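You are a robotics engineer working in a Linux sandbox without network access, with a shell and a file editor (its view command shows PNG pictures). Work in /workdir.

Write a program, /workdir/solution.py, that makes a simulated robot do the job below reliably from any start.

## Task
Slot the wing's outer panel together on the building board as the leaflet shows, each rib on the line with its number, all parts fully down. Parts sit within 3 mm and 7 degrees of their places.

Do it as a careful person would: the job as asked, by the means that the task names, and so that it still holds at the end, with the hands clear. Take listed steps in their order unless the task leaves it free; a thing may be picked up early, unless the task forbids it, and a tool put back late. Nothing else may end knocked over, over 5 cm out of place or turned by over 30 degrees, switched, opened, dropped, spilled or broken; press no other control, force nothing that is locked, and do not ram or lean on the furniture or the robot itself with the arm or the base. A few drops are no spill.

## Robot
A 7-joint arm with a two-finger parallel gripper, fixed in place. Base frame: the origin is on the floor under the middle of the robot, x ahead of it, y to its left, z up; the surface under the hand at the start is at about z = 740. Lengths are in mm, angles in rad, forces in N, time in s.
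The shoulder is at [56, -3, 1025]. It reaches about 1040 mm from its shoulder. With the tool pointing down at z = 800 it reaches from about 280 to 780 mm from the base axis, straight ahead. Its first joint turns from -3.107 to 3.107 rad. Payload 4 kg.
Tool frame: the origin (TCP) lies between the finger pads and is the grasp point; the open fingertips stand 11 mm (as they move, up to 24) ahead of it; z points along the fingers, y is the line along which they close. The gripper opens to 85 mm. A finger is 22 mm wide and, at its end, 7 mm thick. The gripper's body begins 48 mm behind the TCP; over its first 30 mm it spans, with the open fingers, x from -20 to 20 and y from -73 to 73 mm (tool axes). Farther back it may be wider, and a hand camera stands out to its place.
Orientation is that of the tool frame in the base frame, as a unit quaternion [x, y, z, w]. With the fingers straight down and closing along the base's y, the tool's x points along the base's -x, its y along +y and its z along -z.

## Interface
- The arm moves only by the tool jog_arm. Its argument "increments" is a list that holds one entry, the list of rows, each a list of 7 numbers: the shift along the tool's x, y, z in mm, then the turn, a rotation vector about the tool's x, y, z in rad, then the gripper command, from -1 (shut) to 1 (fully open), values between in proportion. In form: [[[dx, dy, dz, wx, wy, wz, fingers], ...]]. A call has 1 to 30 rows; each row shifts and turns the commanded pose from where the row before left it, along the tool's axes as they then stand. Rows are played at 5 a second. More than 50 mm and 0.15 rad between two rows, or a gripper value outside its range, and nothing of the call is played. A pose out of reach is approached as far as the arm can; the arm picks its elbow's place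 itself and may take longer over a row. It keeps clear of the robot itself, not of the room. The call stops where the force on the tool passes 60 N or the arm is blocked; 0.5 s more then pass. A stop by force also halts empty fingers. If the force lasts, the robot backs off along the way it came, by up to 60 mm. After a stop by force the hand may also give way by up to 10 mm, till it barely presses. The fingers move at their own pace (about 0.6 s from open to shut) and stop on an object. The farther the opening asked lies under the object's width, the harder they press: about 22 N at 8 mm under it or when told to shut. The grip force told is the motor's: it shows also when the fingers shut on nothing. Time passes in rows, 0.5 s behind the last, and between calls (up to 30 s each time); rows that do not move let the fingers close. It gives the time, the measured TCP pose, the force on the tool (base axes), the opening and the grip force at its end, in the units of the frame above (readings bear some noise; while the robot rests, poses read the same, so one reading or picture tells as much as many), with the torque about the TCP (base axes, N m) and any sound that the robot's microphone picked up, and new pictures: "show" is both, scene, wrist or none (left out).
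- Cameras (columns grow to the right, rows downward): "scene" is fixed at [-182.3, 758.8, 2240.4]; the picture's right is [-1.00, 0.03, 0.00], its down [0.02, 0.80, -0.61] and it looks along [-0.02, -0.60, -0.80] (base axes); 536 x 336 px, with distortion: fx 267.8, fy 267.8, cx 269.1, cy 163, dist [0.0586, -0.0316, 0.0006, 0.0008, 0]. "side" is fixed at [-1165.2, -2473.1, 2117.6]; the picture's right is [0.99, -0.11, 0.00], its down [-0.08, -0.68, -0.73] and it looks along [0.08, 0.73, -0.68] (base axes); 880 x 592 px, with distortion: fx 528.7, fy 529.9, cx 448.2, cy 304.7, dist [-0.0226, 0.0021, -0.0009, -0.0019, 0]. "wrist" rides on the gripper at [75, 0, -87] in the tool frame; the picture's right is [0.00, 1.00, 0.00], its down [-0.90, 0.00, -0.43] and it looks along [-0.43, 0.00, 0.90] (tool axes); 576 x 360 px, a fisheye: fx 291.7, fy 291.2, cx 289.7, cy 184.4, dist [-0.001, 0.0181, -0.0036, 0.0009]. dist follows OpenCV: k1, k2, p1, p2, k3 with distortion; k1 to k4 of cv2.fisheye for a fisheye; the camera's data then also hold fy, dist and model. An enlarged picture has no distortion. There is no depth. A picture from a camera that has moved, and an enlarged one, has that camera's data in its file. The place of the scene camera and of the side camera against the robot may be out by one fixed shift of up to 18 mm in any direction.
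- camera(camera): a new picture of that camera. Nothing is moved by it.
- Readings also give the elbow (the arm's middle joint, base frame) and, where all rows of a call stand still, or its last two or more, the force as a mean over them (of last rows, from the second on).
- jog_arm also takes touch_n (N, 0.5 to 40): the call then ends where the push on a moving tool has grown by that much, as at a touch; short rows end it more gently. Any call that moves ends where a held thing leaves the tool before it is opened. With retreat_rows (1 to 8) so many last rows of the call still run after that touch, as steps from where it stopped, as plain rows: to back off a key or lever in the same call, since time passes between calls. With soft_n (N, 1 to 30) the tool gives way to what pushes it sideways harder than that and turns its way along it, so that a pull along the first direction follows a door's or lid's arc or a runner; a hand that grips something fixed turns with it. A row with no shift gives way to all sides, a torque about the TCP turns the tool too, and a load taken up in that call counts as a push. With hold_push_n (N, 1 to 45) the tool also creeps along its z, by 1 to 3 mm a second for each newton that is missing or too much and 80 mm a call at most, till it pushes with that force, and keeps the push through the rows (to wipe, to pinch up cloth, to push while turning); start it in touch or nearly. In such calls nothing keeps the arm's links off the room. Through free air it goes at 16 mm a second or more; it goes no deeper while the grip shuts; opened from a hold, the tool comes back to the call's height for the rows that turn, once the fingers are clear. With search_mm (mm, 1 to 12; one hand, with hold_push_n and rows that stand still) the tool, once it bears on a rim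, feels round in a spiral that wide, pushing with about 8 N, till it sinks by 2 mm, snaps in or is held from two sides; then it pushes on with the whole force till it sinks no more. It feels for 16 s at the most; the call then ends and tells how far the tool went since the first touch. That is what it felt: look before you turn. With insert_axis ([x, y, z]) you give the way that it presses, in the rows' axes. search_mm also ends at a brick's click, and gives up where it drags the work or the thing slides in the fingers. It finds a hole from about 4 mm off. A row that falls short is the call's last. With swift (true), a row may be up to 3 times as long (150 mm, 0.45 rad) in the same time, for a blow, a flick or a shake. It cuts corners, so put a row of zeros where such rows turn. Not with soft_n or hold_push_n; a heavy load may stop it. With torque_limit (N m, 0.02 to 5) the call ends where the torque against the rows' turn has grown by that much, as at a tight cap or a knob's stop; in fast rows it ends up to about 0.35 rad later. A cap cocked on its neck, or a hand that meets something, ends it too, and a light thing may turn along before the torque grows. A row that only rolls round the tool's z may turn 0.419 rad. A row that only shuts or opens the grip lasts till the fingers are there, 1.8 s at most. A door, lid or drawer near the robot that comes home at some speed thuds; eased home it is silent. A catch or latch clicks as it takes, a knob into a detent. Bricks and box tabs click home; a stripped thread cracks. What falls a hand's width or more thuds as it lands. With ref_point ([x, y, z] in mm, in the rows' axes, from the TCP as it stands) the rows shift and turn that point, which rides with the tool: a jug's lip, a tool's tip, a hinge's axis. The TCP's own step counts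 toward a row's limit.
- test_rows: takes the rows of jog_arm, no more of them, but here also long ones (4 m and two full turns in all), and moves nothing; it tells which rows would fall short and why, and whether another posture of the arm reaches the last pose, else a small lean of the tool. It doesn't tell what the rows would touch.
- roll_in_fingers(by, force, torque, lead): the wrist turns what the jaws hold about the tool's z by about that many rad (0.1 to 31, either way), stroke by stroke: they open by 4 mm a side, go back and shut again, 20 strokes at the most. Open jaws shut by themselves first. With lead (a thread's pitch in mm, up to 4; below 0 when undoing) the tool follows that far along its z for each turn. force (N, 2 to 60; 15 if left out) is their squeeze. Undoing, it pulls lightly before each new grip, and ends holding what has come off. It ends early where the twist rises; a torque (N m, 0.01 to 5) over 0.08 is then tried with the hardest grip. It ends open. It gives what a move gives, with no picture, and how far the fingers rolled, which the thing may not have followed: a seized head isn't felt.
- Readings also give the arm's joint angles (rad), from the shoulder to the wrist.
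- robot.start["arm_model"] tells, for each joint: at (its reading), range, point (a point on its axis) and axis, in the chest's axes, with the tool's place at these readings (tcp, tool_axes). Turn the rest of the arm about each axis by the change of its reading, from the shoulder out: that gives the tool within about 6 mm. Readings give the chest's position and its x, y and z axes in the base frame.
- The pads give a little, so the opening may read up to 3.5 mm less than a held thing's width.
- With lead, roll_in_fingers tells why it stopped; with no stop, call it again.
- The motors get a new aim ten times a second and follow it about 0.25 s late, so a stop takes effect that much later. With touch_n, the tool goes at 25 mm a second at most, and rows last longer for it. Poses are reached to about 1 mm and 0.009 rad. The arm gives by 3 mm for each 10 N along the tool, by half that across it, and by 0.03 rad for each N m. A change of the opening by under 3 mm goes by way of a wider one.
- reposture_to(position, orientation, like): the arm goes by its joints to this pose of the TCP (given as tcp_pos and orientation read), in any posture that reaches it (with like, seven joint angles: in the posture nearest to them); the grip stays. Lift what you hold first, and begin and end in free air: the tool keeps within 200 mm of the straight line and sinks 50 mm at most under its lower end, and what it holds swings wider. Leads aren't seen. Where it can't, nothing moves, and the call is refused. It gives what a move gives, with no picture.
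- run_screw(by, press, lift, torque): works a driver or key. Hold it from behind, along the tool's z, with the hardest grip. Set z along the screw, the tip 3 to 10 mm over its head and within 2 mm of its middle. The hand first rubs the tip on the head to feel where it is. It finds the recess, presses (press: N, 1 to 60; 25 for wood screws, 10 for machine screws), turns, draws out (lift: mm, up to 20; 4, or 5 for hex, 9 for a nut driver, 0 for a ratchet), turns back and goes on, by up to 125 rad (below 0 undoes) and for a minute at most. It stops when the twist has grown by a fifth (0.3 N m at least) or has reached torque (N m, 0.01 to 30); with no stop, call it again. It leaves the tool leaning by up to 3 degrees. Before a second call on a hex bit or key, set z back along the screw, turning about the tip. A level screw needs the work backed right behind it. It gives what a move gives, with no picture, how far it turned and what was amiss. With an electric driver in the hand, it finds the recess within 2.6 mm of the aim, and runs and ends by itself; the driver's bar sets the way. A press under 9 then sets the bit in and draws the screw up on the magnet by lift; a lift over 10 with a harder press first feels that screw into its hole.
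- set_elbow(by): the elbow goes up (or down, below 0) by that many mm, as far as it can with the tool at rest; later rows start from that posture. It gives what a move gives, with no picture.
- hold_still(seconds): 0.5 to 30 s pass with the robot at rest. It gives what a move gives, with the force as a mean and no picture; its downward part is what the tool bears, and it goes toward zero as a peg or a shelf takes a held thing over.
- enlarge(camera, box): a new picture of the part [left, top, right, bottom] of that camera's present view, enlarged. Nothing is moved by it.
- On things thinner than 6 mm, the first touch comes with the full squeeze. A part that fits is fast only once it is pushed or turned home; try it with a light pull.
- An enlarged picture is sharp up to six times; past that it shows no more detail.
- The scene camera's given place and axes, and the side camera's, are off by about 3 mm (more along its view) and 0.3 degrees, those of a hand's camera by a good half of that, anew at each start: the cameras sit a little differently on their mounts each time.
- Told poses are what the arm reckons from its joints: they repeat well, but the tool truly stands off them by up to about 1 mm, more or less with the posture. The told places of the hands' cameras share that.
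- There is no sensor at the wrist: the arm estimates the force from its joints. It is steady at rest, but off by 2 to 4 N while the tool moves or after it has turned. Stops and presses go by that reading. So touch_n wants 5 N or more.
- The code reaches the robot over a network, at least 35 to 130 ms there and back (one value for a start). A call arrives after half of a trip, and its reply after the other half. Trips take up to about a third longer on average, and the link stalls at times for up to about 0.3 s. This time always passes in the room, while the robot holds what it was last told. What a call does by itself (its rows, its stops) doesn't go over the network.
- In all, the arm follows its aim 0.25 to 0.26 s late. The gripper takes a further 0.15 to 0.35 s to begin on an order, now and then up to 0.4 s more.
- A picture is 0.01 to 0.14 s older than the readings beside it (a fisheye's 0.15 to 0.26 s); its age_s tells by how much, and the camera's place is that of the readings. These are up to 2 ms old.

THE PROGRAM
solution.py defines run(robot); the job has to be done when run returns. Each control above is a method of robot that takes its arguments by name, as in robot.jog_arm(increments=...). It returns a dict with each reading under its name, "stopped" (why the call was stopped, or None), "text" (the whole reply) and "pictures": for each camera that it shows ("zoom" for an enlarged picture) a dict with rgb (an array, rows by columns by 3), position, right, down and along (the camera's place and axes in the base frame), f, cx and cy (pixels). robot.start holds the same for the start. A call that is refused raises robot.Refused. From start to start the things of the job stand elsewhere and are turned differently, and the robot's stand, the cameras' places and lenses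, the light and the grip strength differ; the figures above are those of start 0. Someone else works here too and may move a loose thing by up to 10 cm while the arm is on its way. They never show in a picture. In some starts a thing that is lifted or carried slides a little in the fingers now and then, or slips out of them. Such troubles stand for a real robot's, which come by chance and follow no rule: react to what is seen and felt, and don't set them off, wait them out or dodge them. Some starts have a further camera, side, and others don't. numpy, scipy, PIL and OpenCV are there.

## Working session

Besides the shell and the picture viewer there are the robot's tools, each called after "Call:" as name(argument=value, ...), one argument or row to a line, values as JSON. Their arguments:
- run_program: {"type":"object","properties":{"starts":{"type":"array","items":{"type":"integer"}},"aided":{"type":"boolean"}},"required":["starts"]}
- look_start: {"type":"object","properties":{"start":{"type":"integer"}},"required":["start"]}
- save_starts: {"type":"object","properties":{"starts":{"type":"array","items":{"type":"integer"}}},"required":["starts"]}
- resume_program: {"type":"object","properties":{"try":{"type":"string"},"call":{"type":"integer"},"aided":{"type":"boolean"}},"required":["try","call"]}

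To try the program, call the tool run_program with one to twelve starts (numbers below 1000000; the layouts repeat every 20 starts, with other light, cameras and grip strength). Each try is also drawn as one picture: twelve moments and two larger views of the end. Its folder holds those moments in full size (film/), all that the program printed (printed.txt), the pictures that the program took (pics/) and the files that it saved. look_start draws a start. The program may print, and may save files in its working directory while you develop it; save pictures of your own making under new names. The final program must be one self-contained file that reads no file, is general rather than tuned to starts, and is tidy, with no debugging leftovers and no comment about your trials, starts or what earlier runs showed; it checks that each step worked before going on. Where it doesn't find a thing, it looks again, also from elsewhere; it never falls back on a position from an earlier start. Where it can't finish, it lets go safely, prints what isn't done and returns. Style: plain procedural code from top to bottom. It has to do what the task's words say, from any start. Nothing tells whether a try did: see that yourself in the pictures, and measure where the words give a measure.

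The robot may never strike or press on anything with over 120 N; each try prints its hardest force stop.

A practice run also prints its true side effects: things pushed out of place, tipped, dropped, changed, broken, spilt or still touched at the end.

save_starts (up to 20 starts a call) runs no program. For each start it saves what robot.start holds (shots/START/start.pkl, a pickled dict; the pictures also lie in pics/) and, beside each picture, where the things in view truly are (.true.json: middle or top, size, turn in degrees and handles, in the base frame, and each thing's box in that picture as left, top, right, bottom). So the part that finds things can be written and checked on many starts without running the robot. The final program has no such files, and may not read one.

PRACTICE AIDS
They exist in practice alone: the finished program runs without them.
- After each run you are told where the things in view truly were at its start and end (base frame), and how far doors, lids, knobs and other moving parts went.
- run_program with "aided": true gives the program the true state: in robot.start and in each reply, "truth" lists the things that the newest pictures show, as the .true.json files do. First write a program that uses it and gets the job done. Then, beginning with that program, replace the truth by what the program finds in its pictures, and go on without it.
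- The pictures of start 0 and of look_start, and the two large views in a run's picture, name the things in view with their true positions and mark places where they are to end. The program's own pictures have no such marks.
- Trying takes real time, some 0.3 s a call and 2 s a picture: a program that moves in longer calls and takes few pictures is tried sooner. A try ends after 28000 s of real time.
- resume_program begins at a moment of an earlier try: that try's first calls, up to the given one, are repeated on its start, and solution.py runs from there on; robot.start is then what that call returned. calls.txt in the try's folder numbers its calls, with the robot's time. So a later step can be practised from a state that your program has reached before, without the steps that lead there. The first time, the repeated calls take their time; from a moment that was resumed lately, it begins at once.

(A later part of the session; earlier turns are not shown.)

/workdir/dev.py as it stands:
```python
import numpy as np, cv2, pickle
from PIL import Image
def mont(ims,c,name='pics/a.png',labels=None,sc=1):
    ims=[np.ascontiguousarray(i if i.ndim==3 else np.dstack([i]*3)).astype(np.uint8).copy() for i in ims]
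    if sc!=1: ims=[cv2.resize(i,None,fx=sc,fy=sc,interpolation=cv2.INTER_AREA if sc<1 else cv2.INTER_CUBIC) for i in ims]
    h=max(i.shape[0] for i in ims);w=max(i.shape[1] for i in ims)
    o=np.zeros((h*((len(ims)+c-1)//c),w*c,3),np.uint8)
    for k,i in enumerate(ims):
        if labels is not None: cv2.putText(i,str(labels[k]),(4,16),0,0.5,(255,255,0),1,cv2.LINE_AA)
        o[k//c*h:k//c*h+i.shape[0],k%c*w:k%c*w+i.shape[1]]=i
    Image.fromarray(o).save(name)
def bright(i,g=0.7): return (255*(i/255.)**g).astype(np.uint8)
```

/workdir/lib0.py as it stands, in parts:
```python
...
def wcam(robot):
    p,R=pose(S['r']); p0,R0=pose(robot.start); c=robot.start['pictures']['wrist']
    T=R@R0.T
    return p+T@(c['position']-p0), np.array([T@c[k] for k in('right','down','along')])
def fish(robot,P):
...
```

View /workdir/pics/a.png

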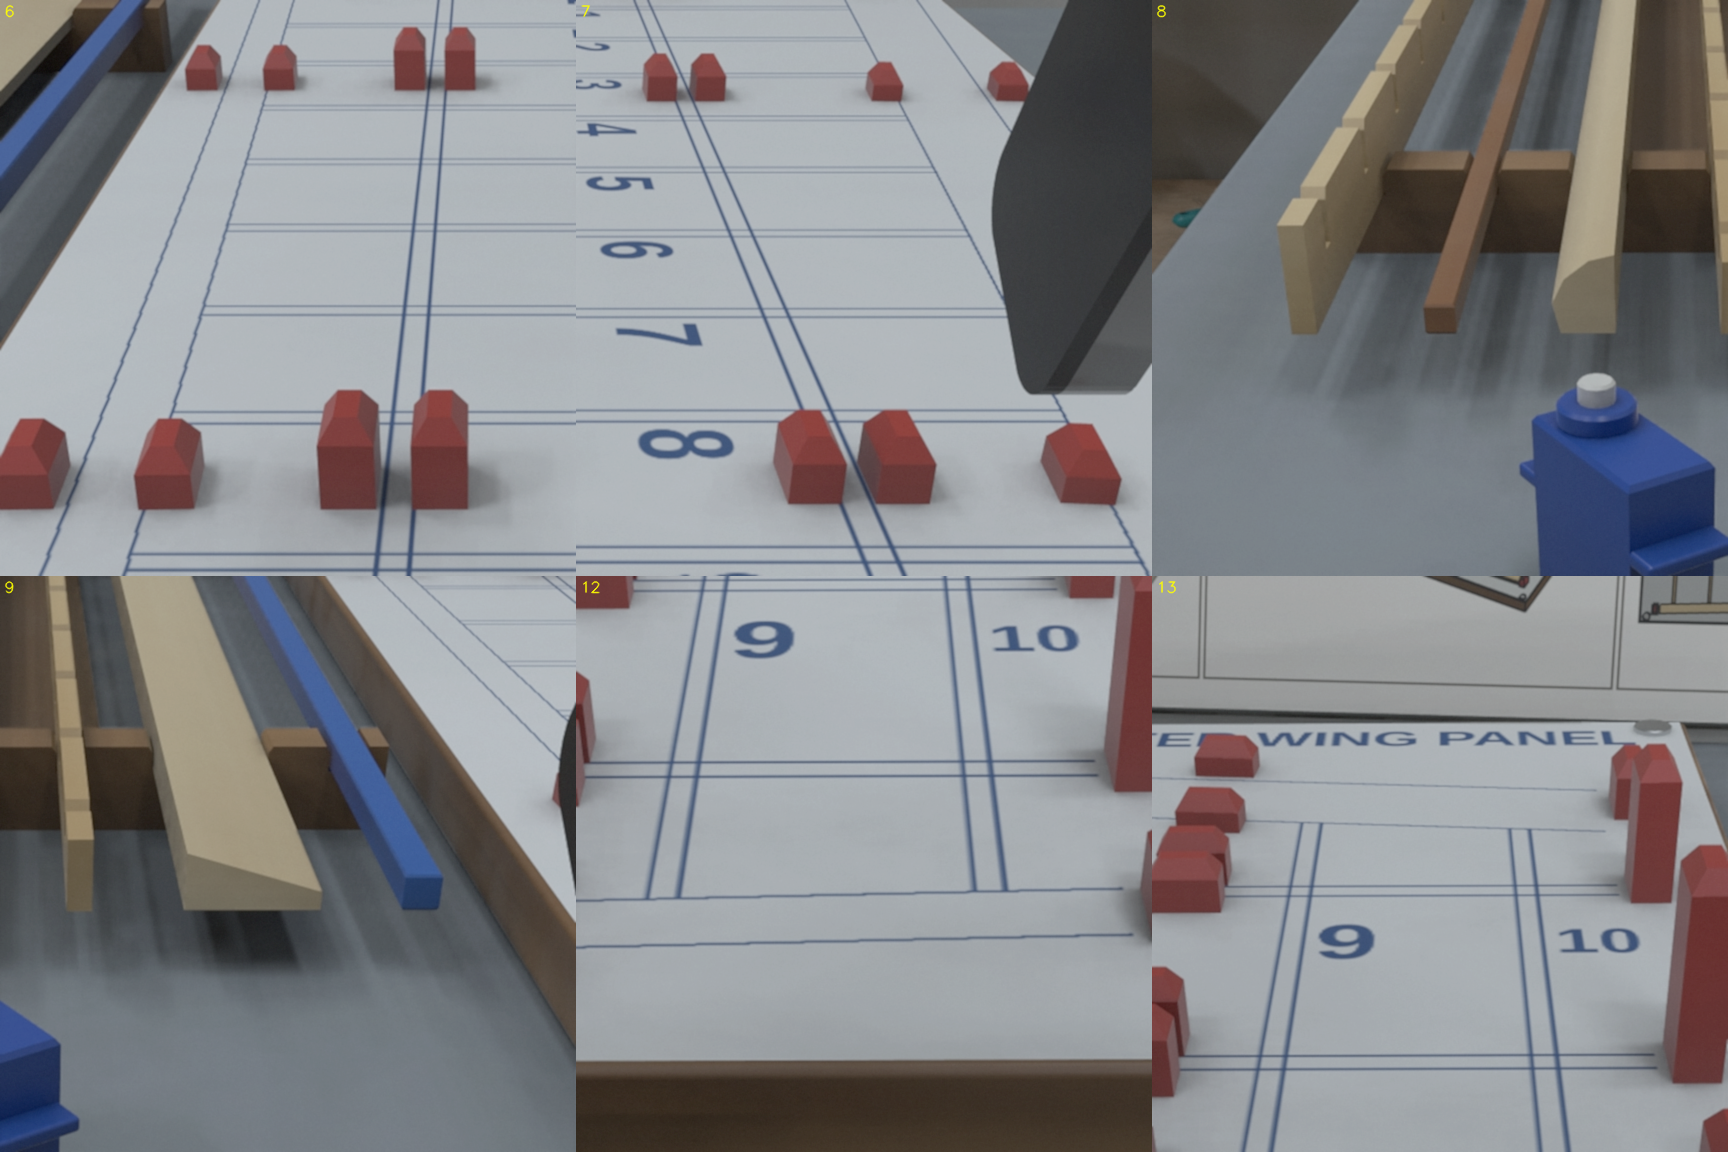

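View /workdir/pics/b.png

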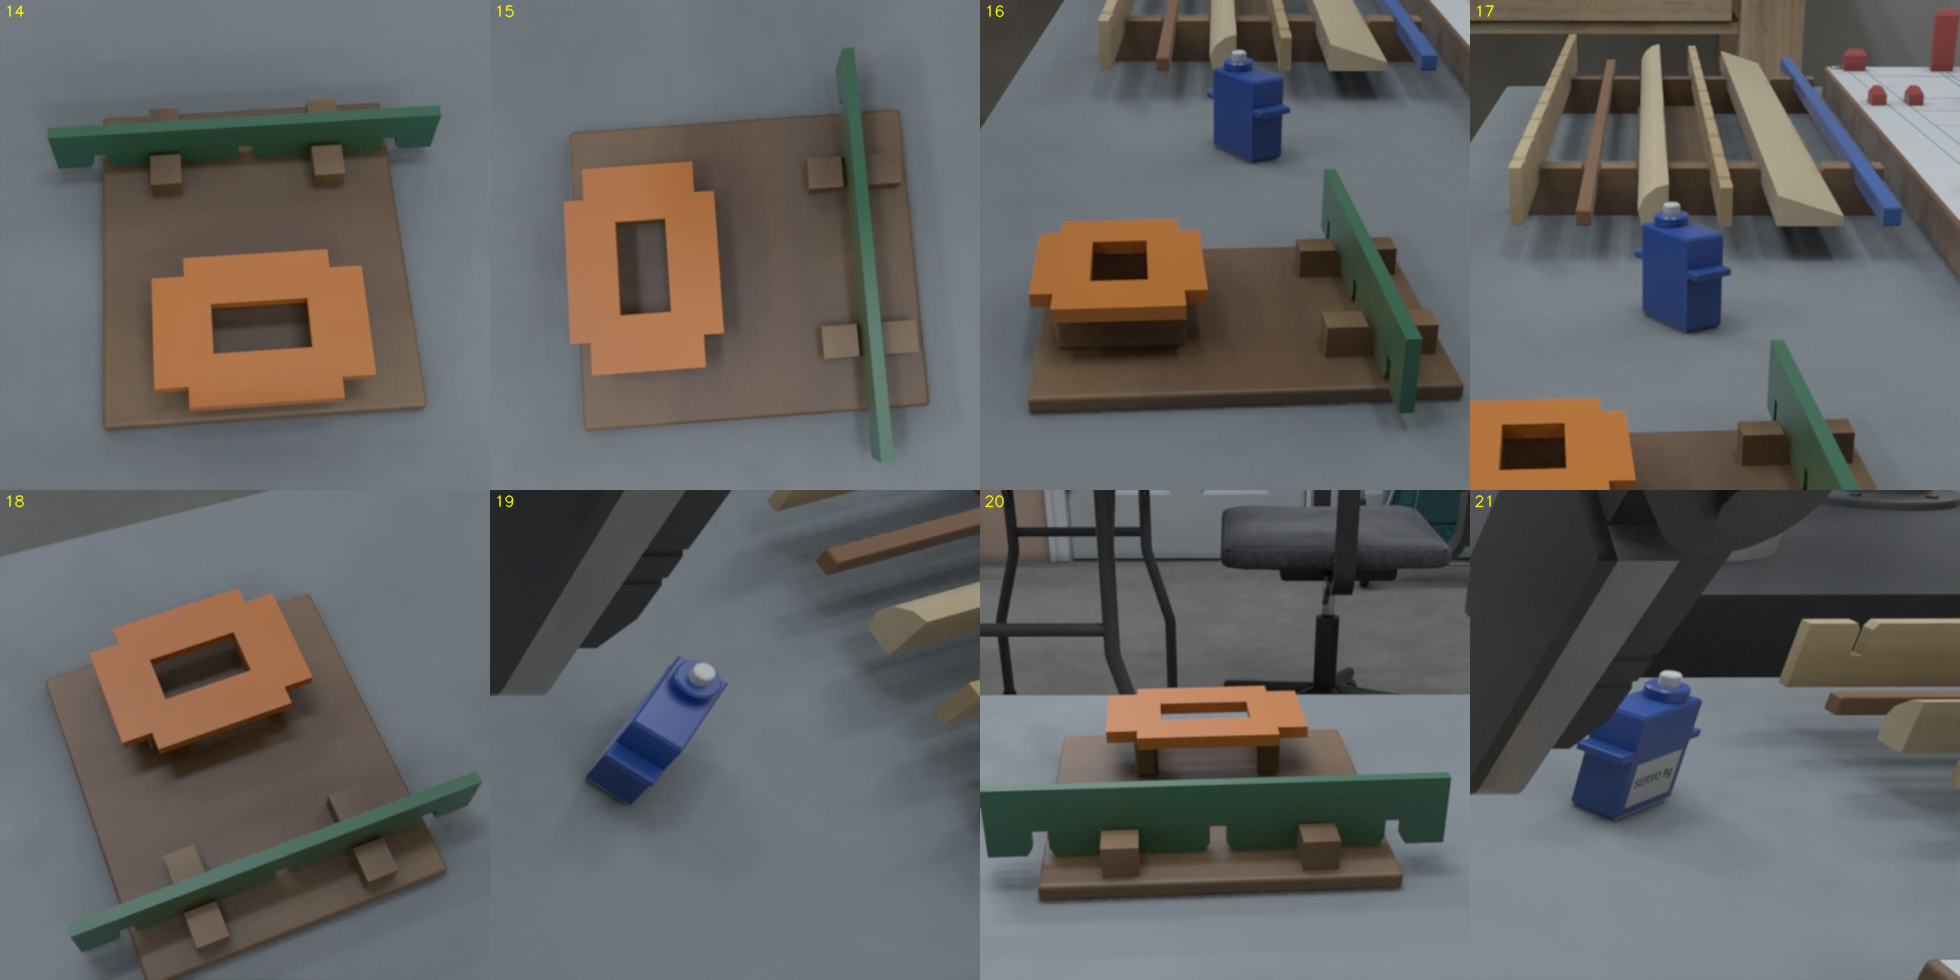

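```bash
cd /workdir; cat >> dev.py <<'E'
def proj0(p,P):
    q=(P-p['position'])@np.array([p['right'],p['down'],p['along']]).T
    return np.stack([p['cx']+p['f']*q[...,0]/q[...,2],p['cy']+p['f']*q[...,1]/q[...,2]],-1)
def rect(p,O,U,V,ur,vr,res,grid=0,g=0.7):
    us=np.arange(ur[0],ur[1],res);vs=np.arange(vr[1],vr[0],-res)
    P=np.array(O,float)+us[None,:,None]*np.array(U,float)+vs[:,None,None]*np.array(V,float)
    m=proj0(p,P).astype(np.float32)
    o=bright(cv2.remap(p['rgb'],m[...,0],m[...,1],cv2.INTER_CUBIC),g)
    if grid:
        o2=o.copy()
        for u in np.arange(np.ceil(ur[0]/grid)*grid,ur[1],grid):
            x=int(round((u-ur[0])/res));cv2.line(o2,(x,0),(x,o.shape[0]),(0,255,255),1);cv2.putText(o,'%g'%u,(x+2,o.shape[0]-3),0,.35,(255,255,0),1)
        for v in np.arange(np.ceil(vr[0]/grid)*grid,vr[1],grid):
            y=int(round((vr[1]-v)/res));cv2.line(o2,(0,y),(o.shape[1],y),(0,255,255),1);cv2.putText(o,'%g'%v,(2,y-2),0,.35,(255,255,0),1)
        o=cv2.addWeighted(o,.8,o2,.2,0)
    return o
E
python3 -c "
from dev import *
L=pickle.load(open('runs/005_start0/log.pkl','rb'))
for z in np.arange(748,757,1.):
    R=[rect(L[i][1],[0,0,z],[0,-1,0],[1,0,0],(-200,-20),(470,630),.4)[...,0].astype(np.float32) for i in (1,4,11)]
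    w=cv2.createHanningWindow(R[0].shape[::-1],cv2.CV_32F)
    print(z,[np.round(np.array(cv2.phaseCorrelate(R[0]-R[0].mean(),r-r.mean(),w)[0])*.4,2) for r in R[1:]])
R=[rect(L[i][1],[0,0,752],[0,-1,0],[1,0,0],(-340,120),(430,680),.25,20) for i in (0,1,2)]
o=R[1];o[:,:640]=R[0][:,:640];o[:,1200:]=R[2][:,1200:]
mont([o],1)
ix=[22,23,25,26,28,30,33,35,36,38,39,40]
mont([bright(L[i][1]['rgb'][::-1,::-1]) for i in ix],4,'pics/b.png',labels=ix,sc=.85)
"
```

```text
748.0 [array([-3.2 , -0.66]), array([-2.26, -2.93])]
749.0 [array([-2.71, -0.43]), array([-2.  , -2.26])]
750.0 [array([-2.2 , -0.14]), array([-1.78, -1.63])]
751.0 [array([-1.81,  0.08]), array([-1.44, -0.92])]
752.0 [array([-1.3,  0.3]), array([-1.21, -0.31])]
753.0 [array([-0.78,  0.6 ]), array([-0.98,  0.3 ])]
754.0 [array([-0.28,  0.83]), array([-0.64,  1.03])]
755.0 [array([0.21, 1.04]), array([-0.41,  1.63])]
756.0 [array([0.64, 1.33]), array([-0.19,  2.23])]
```

View /workdir/pics/a.png

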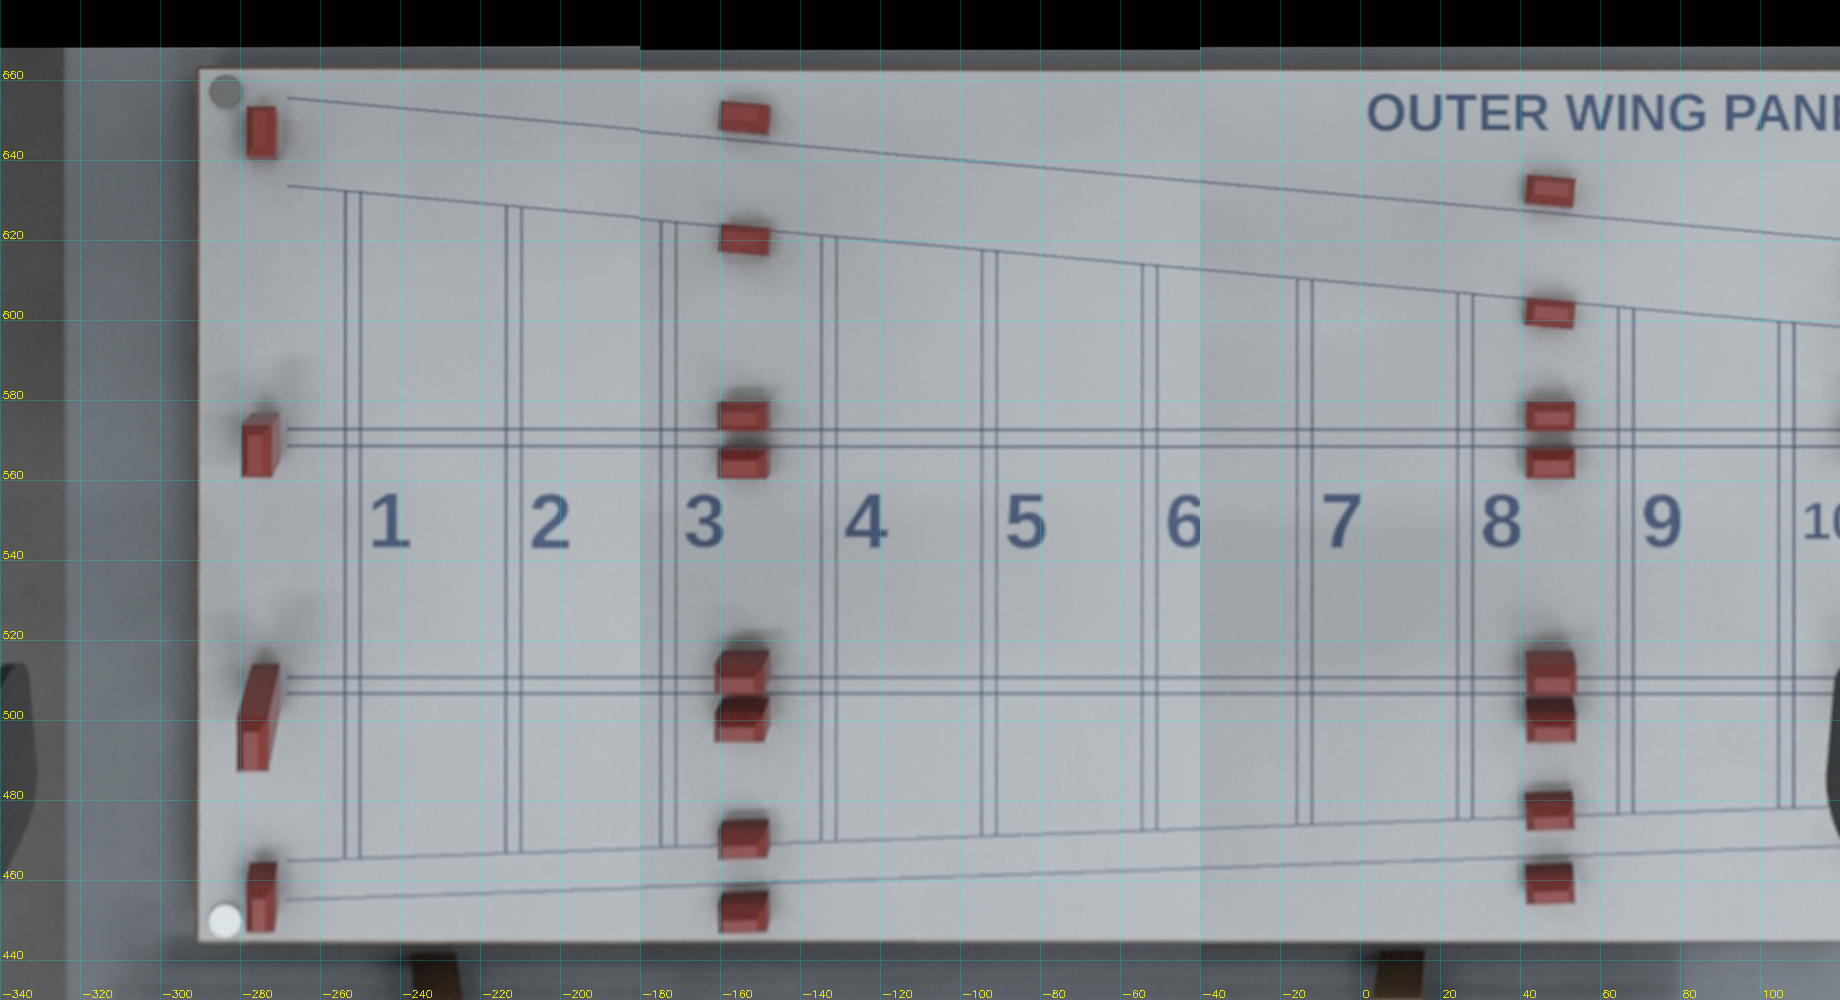

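View /workdir/pics/b.png

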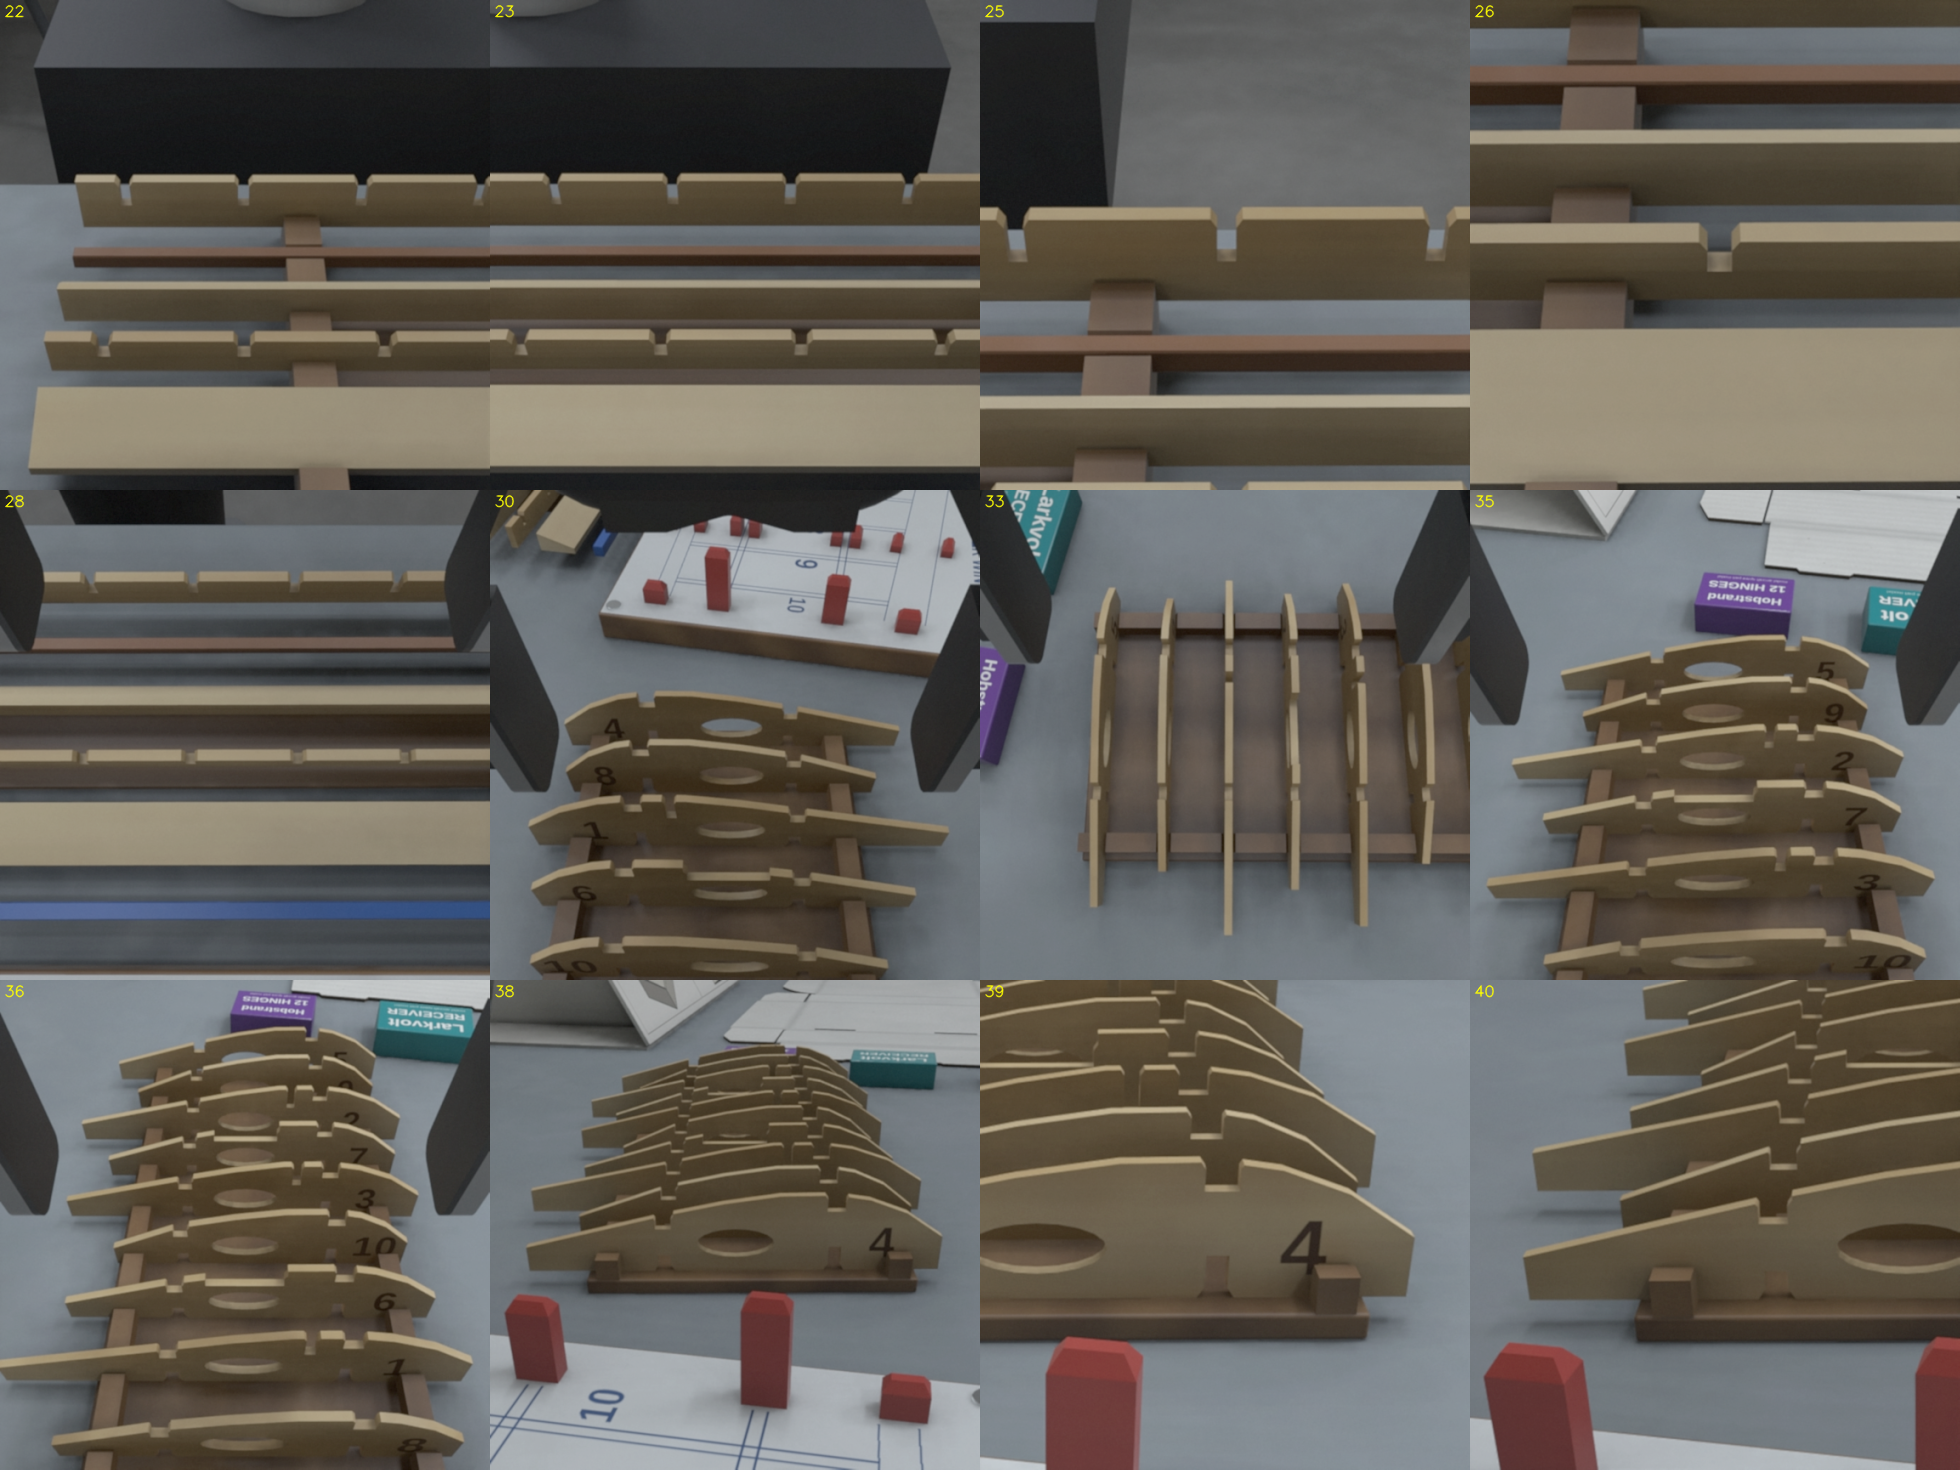

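```bash
cd /workdir; cat > cal1.py <<'E'
from dev import *
from scipy.spatial.transform import Rotation as Rot
from scipy.optimize import least_squares
from scipy import ndimage as ndi
np.set_printoptions(suppress=True,precision=3,linewidth=170)
def se3(x):
    T=np.eye(4);T[:3,:3]=Rot.from_rotvec(x[3:]).as_matrix();T[:3,3]=x[:3];return T
def lg(T): return np.r_[T[:3,3],Rot.from_matrix(T[:3,:3]).as_rotvec()]
def camT(p):
    T=np.eye(4);T[:3,:3]=Rot.from_matrix(np.array([p['right'],p['down'],p['along']]).T).as_matrix();T[:3,3]=p['position'];return T
def toolT(r):
    T=np.eye(4);T[:3,:3]=Rot.from_quat(r['orientation']).as_matrix();T[:3,3]=r['tcp_pos'];return T
inv=np.linalg.inv
lines=[]
for k in range(10):
    for s in(-1.9,1.9): lines.append(((-180+40*k+s,-27),(-180+40*k+s,88)))
for y in(-2,2,60,64): lines.append(((-190,y),(190,y)))
P=[];D=[];ID=[]
for i,(a,b) in enumerate(lines):
    a=np.r_[a,0.];b=np.r_[b,0.];l=np.linalg.norm(b-a)
    for t in np.arange(0,l,2.):
        q=a+(b-a)*t/l
        if i<20 and (min(abs(q[1]),abs(q[1]-62))<4): continue
        if i>=20 and abs((q[0]+200)%40-20)<4: continue
        P.append(q);D.append((b-a)/l);ID.append(i)
P=np.array(P);D=np.array(D);ID=np.array(ID)
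def pr(p,T,P):
    q=P@T[:3,:3].T+T[:3,3];return np.c_[p['cx']+p['f']*q[:,0]/q[:,2],p['cy']+p['f']*q[:,1]/q[:,2]]
def pnp(p,T):
    g=ndi.gaussian_filter(np.log(p['rgb'][...,0]+10.),0.9)
    def resp(T,ts):
        u=pr(p,T,P);d=pr(p,T,P+D*.1)-u;d/=np.linalg.norm(d,axis=1)[:,None];n=np.c_[-d[:,1],d[:,0]]
        f=lambda o:ndi.map_coordinates(g,[u[:,1:]+n[:,1:]*(ts+o),u[:,:1]+n[:,:1]*(ts+o)],order=3,prefilter=False,mode='nearest')
        return u,n,np.minimum(f(-2.5),f(2.5))-f(0),f(-1.5)+f(1.5)-2*f(0)
    best=max(((np.clip(resp(T@se3([x,y,0,0,0,0]),np.zeros(1))[2],0,.1).sum(),x,y) for x in np.arange(-5,5,.3) for y in np.arange(-5,5,.3)))
    T=T@se3([best[1],best[2],0,0,0,0])
    for r in (4,3,2,2):
        ts=np.arange(-r,r+.01,.1)
        u,n,a,b=resp(T,ts);k=b.argmax(1);ok=(a[np.arange(len(k)),k]>.03)&(k>0)&(k<len(ts)-1)&(u.min(1)>5)&(u.max(1)<570)
        tg=u+n*ts[k][:,None]
        fn=lambda x:((pr(p,T@se3(x),P)-tg)*n).sum(1)[ok]
        s=least_squares(fn,np.zeros(6),loss='cauchy',f_scale=r/6,x_scale=[1,1,1,.01,.01,.01]);T=T@se3(s.x)
    return T,ok.sum(),np.median(abs(s.fun))
if __name__=='__main__':
    for s in range(4):
        d=pickle.load(open(f'shots/{s}/start.pkl','rb'));X=inv(toolT(d))@camT(d['pictures']['wrist']);print(X[:3].ravel())
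    L=pickle.load(open('runs/005_start0/log.pkl','rb'))
    print(np.mean([inv(toolT(l[2]))@camT(l[1]) for l in L],0).round(4).tolist())
    B=se3([508.6,72.5,753,0,0,-np.pi/2]);out=[]
    for i in (0,1,2,3,4,5,11):
        p=L[i][1];T,n,e=pnp(p,inv(camT(p))@B);out.append((camT(p),T))
        print(i,n,round(e,3),lg(inv(B)@camT(p)@T)*[1,1,1,1e3,1e3,1e3])
    fn=lambda x:np.concatenate([lg(inv(B@se3(x[6:]))@C@se3(x[:6])@T)*[1,1,1,300,300,300] for C,T in out]+[x[:6]*[.1,.1,.1,50,50,50]])
    s=least_squares(fn,np.zeros(12));print(s.x.reshape(2,6)*[1,1,1,1e3,1e3,1e3]);print(s.fun.reshape(-1,6)*[1,1,1,3.33,3.33,3.33])
    pickle.dump((se3(s.x[:6]),B@se3(s.x[6:])),open('cal0.pkl','wb'))
E
python3 cal1.py
```

```text
[ -0.     -0.902  -0.431  75.627   1.      0.     -0.     -0.222   0.     -0.431   0.902 -86.951]
[ -0.001  -0.902  -0.432  75.6     1.     -0.001   0.      0.023  -0.     -0.432   0.902 -87.1  ]
[  0.001  -0.903  -0.43   75.927   1.      0.001   0.     -0.096   0.     -0.43    0.903 -86.952]
[ -0.     -0.903  -0.429  74.8     1.     -0.001   0.001   0.5    -0.001  -0.429   0.903 -87.1  ]
[[-0.0002, -0.9029, -0.4299, 75.0587], [1.0, -0.0003, 0.0002, 0.0596], [-0.0003, -0.4299, 0.9029, -87.1069], [0.0, 0.0, 0.0, 1.0]]
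0 582 0.097 [ 0.651  0.426 -0.147  7.475 -1.66   0.472]
1 949 0.1 [-0.396  0.138 -0.797  6.659  0.611 -0.819]
2 872 0.096 [-1.335  0.306 -0.458  5.534  0.182 -0.584]
3 1135 0.099 [-2.432 -0.138 -0.726  3.174 -1.356 -1.253]
4 1130 0.1 [-1.399 -0.288 -0.618  4.094 -0.392 -1.608]
5 504 0.096 [-0.404 -0.326 -1.532  5.64   5.107 -1.659]
11 1163 0.101 [-1.41   0.133 -0.148 -1.435 -2.751 -0.709]
[[-0.395  0.291 -2.238 -1.518 -0.498  0.306]
 [-0.945  0.199  1.659  4.143  0.865 -1.34 ]]
[[ 1.058  0.08   0.51   1.814 -2.115  1.391]
 [ 0.024 -0.156 -0.082  0.997  0.153  0.103]
 [-0.915  0.073  0.312 -0.127 -0.276  0.338]
 [-1.118  0.214  0.056 -0.643 -0.705 -0.4  ]
 [-0.091 -0.    -0.048  0.266  0.26  -0.758]
 [ 0.904 -0.108 -1.173  1.811  5.753 -0.821]
 [ 0.139 -0.103  0.425 -4.118 -3.071  0.148]
 [-0.039  0.029 -0.224 -0.253 -0.083  0.051]]
```

```bash
cd /workdir; cat > t1.py <<'E'
from cal1 import *
L=pickle.load(open('runs/005_start0/log.pkl','rb'))
H,B=pickle.load(open('cal0.pkl','rb'))
def cor(i):
    p=dict(L[i][1]);T=camT(p)@H;p['position']=T[:3,3];p['right'],p['down'],p['along']=T[:3,:3].T;return p
if __name__=='__main__':
    a=np.radians(11.2);U=np.array([np.cos(a),np.sin(a),0]);N=np.array([-np.sin(a),np.cos(a),0])
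    O=np.array([535,-215,746.])+N*1.5-U*36.7
    ims=[rect(cor(38),O,U,[0,0,1],(-50,130),(-5,35),.1,5)]
    o=rect(cor(39),O,U,[0,0,1],(-50,130),(-5,35),.1,5);o[:,850:]=rect(cor(40),O,U,[0,0,1],(-50,130),(-5,35),.1,5)[:,850:];ims.append(o)
    for k in (2,3): ims.append(rect(cor(37),O-N*28*k,U,[0,0,1],(-50,130),(-5,35),.1,5))
    mont(ims,1)
    ims=[rect(cor(36),O-N*28*4,U,[0,0,1],(-50,130),(-5,35),.1,5)]
    ims.append(rect(cor(22),[303,111,752],[0,-1,0],[0,0,1],(30,210),(-5,22),.1,5))
    ims.append(rect(cor(24),[303,111,752],[0,-1,0],[0,0,1],(-210,-30),(-5,22),.1,5))
    ims.append(rect(cor(22),[372,111,752],[0,-1,0],[0,0,1],(30,210),(-5,17),.1,5))
    o=rect(cor(8),[301,111-196,752],[1,0,0],[0,0,1],(-20,160),(-5,22),.1,5);o[:,800:]=rect(cor(9),[301,111-196,752],[1,0,0],[0,0,1],(-20,160),(-5,22),.1,5)[:,800:];ims.append(o)
    mont(ims,1,'pics/b.png')
E
python3 t1.py
```

```text
(no output)
```

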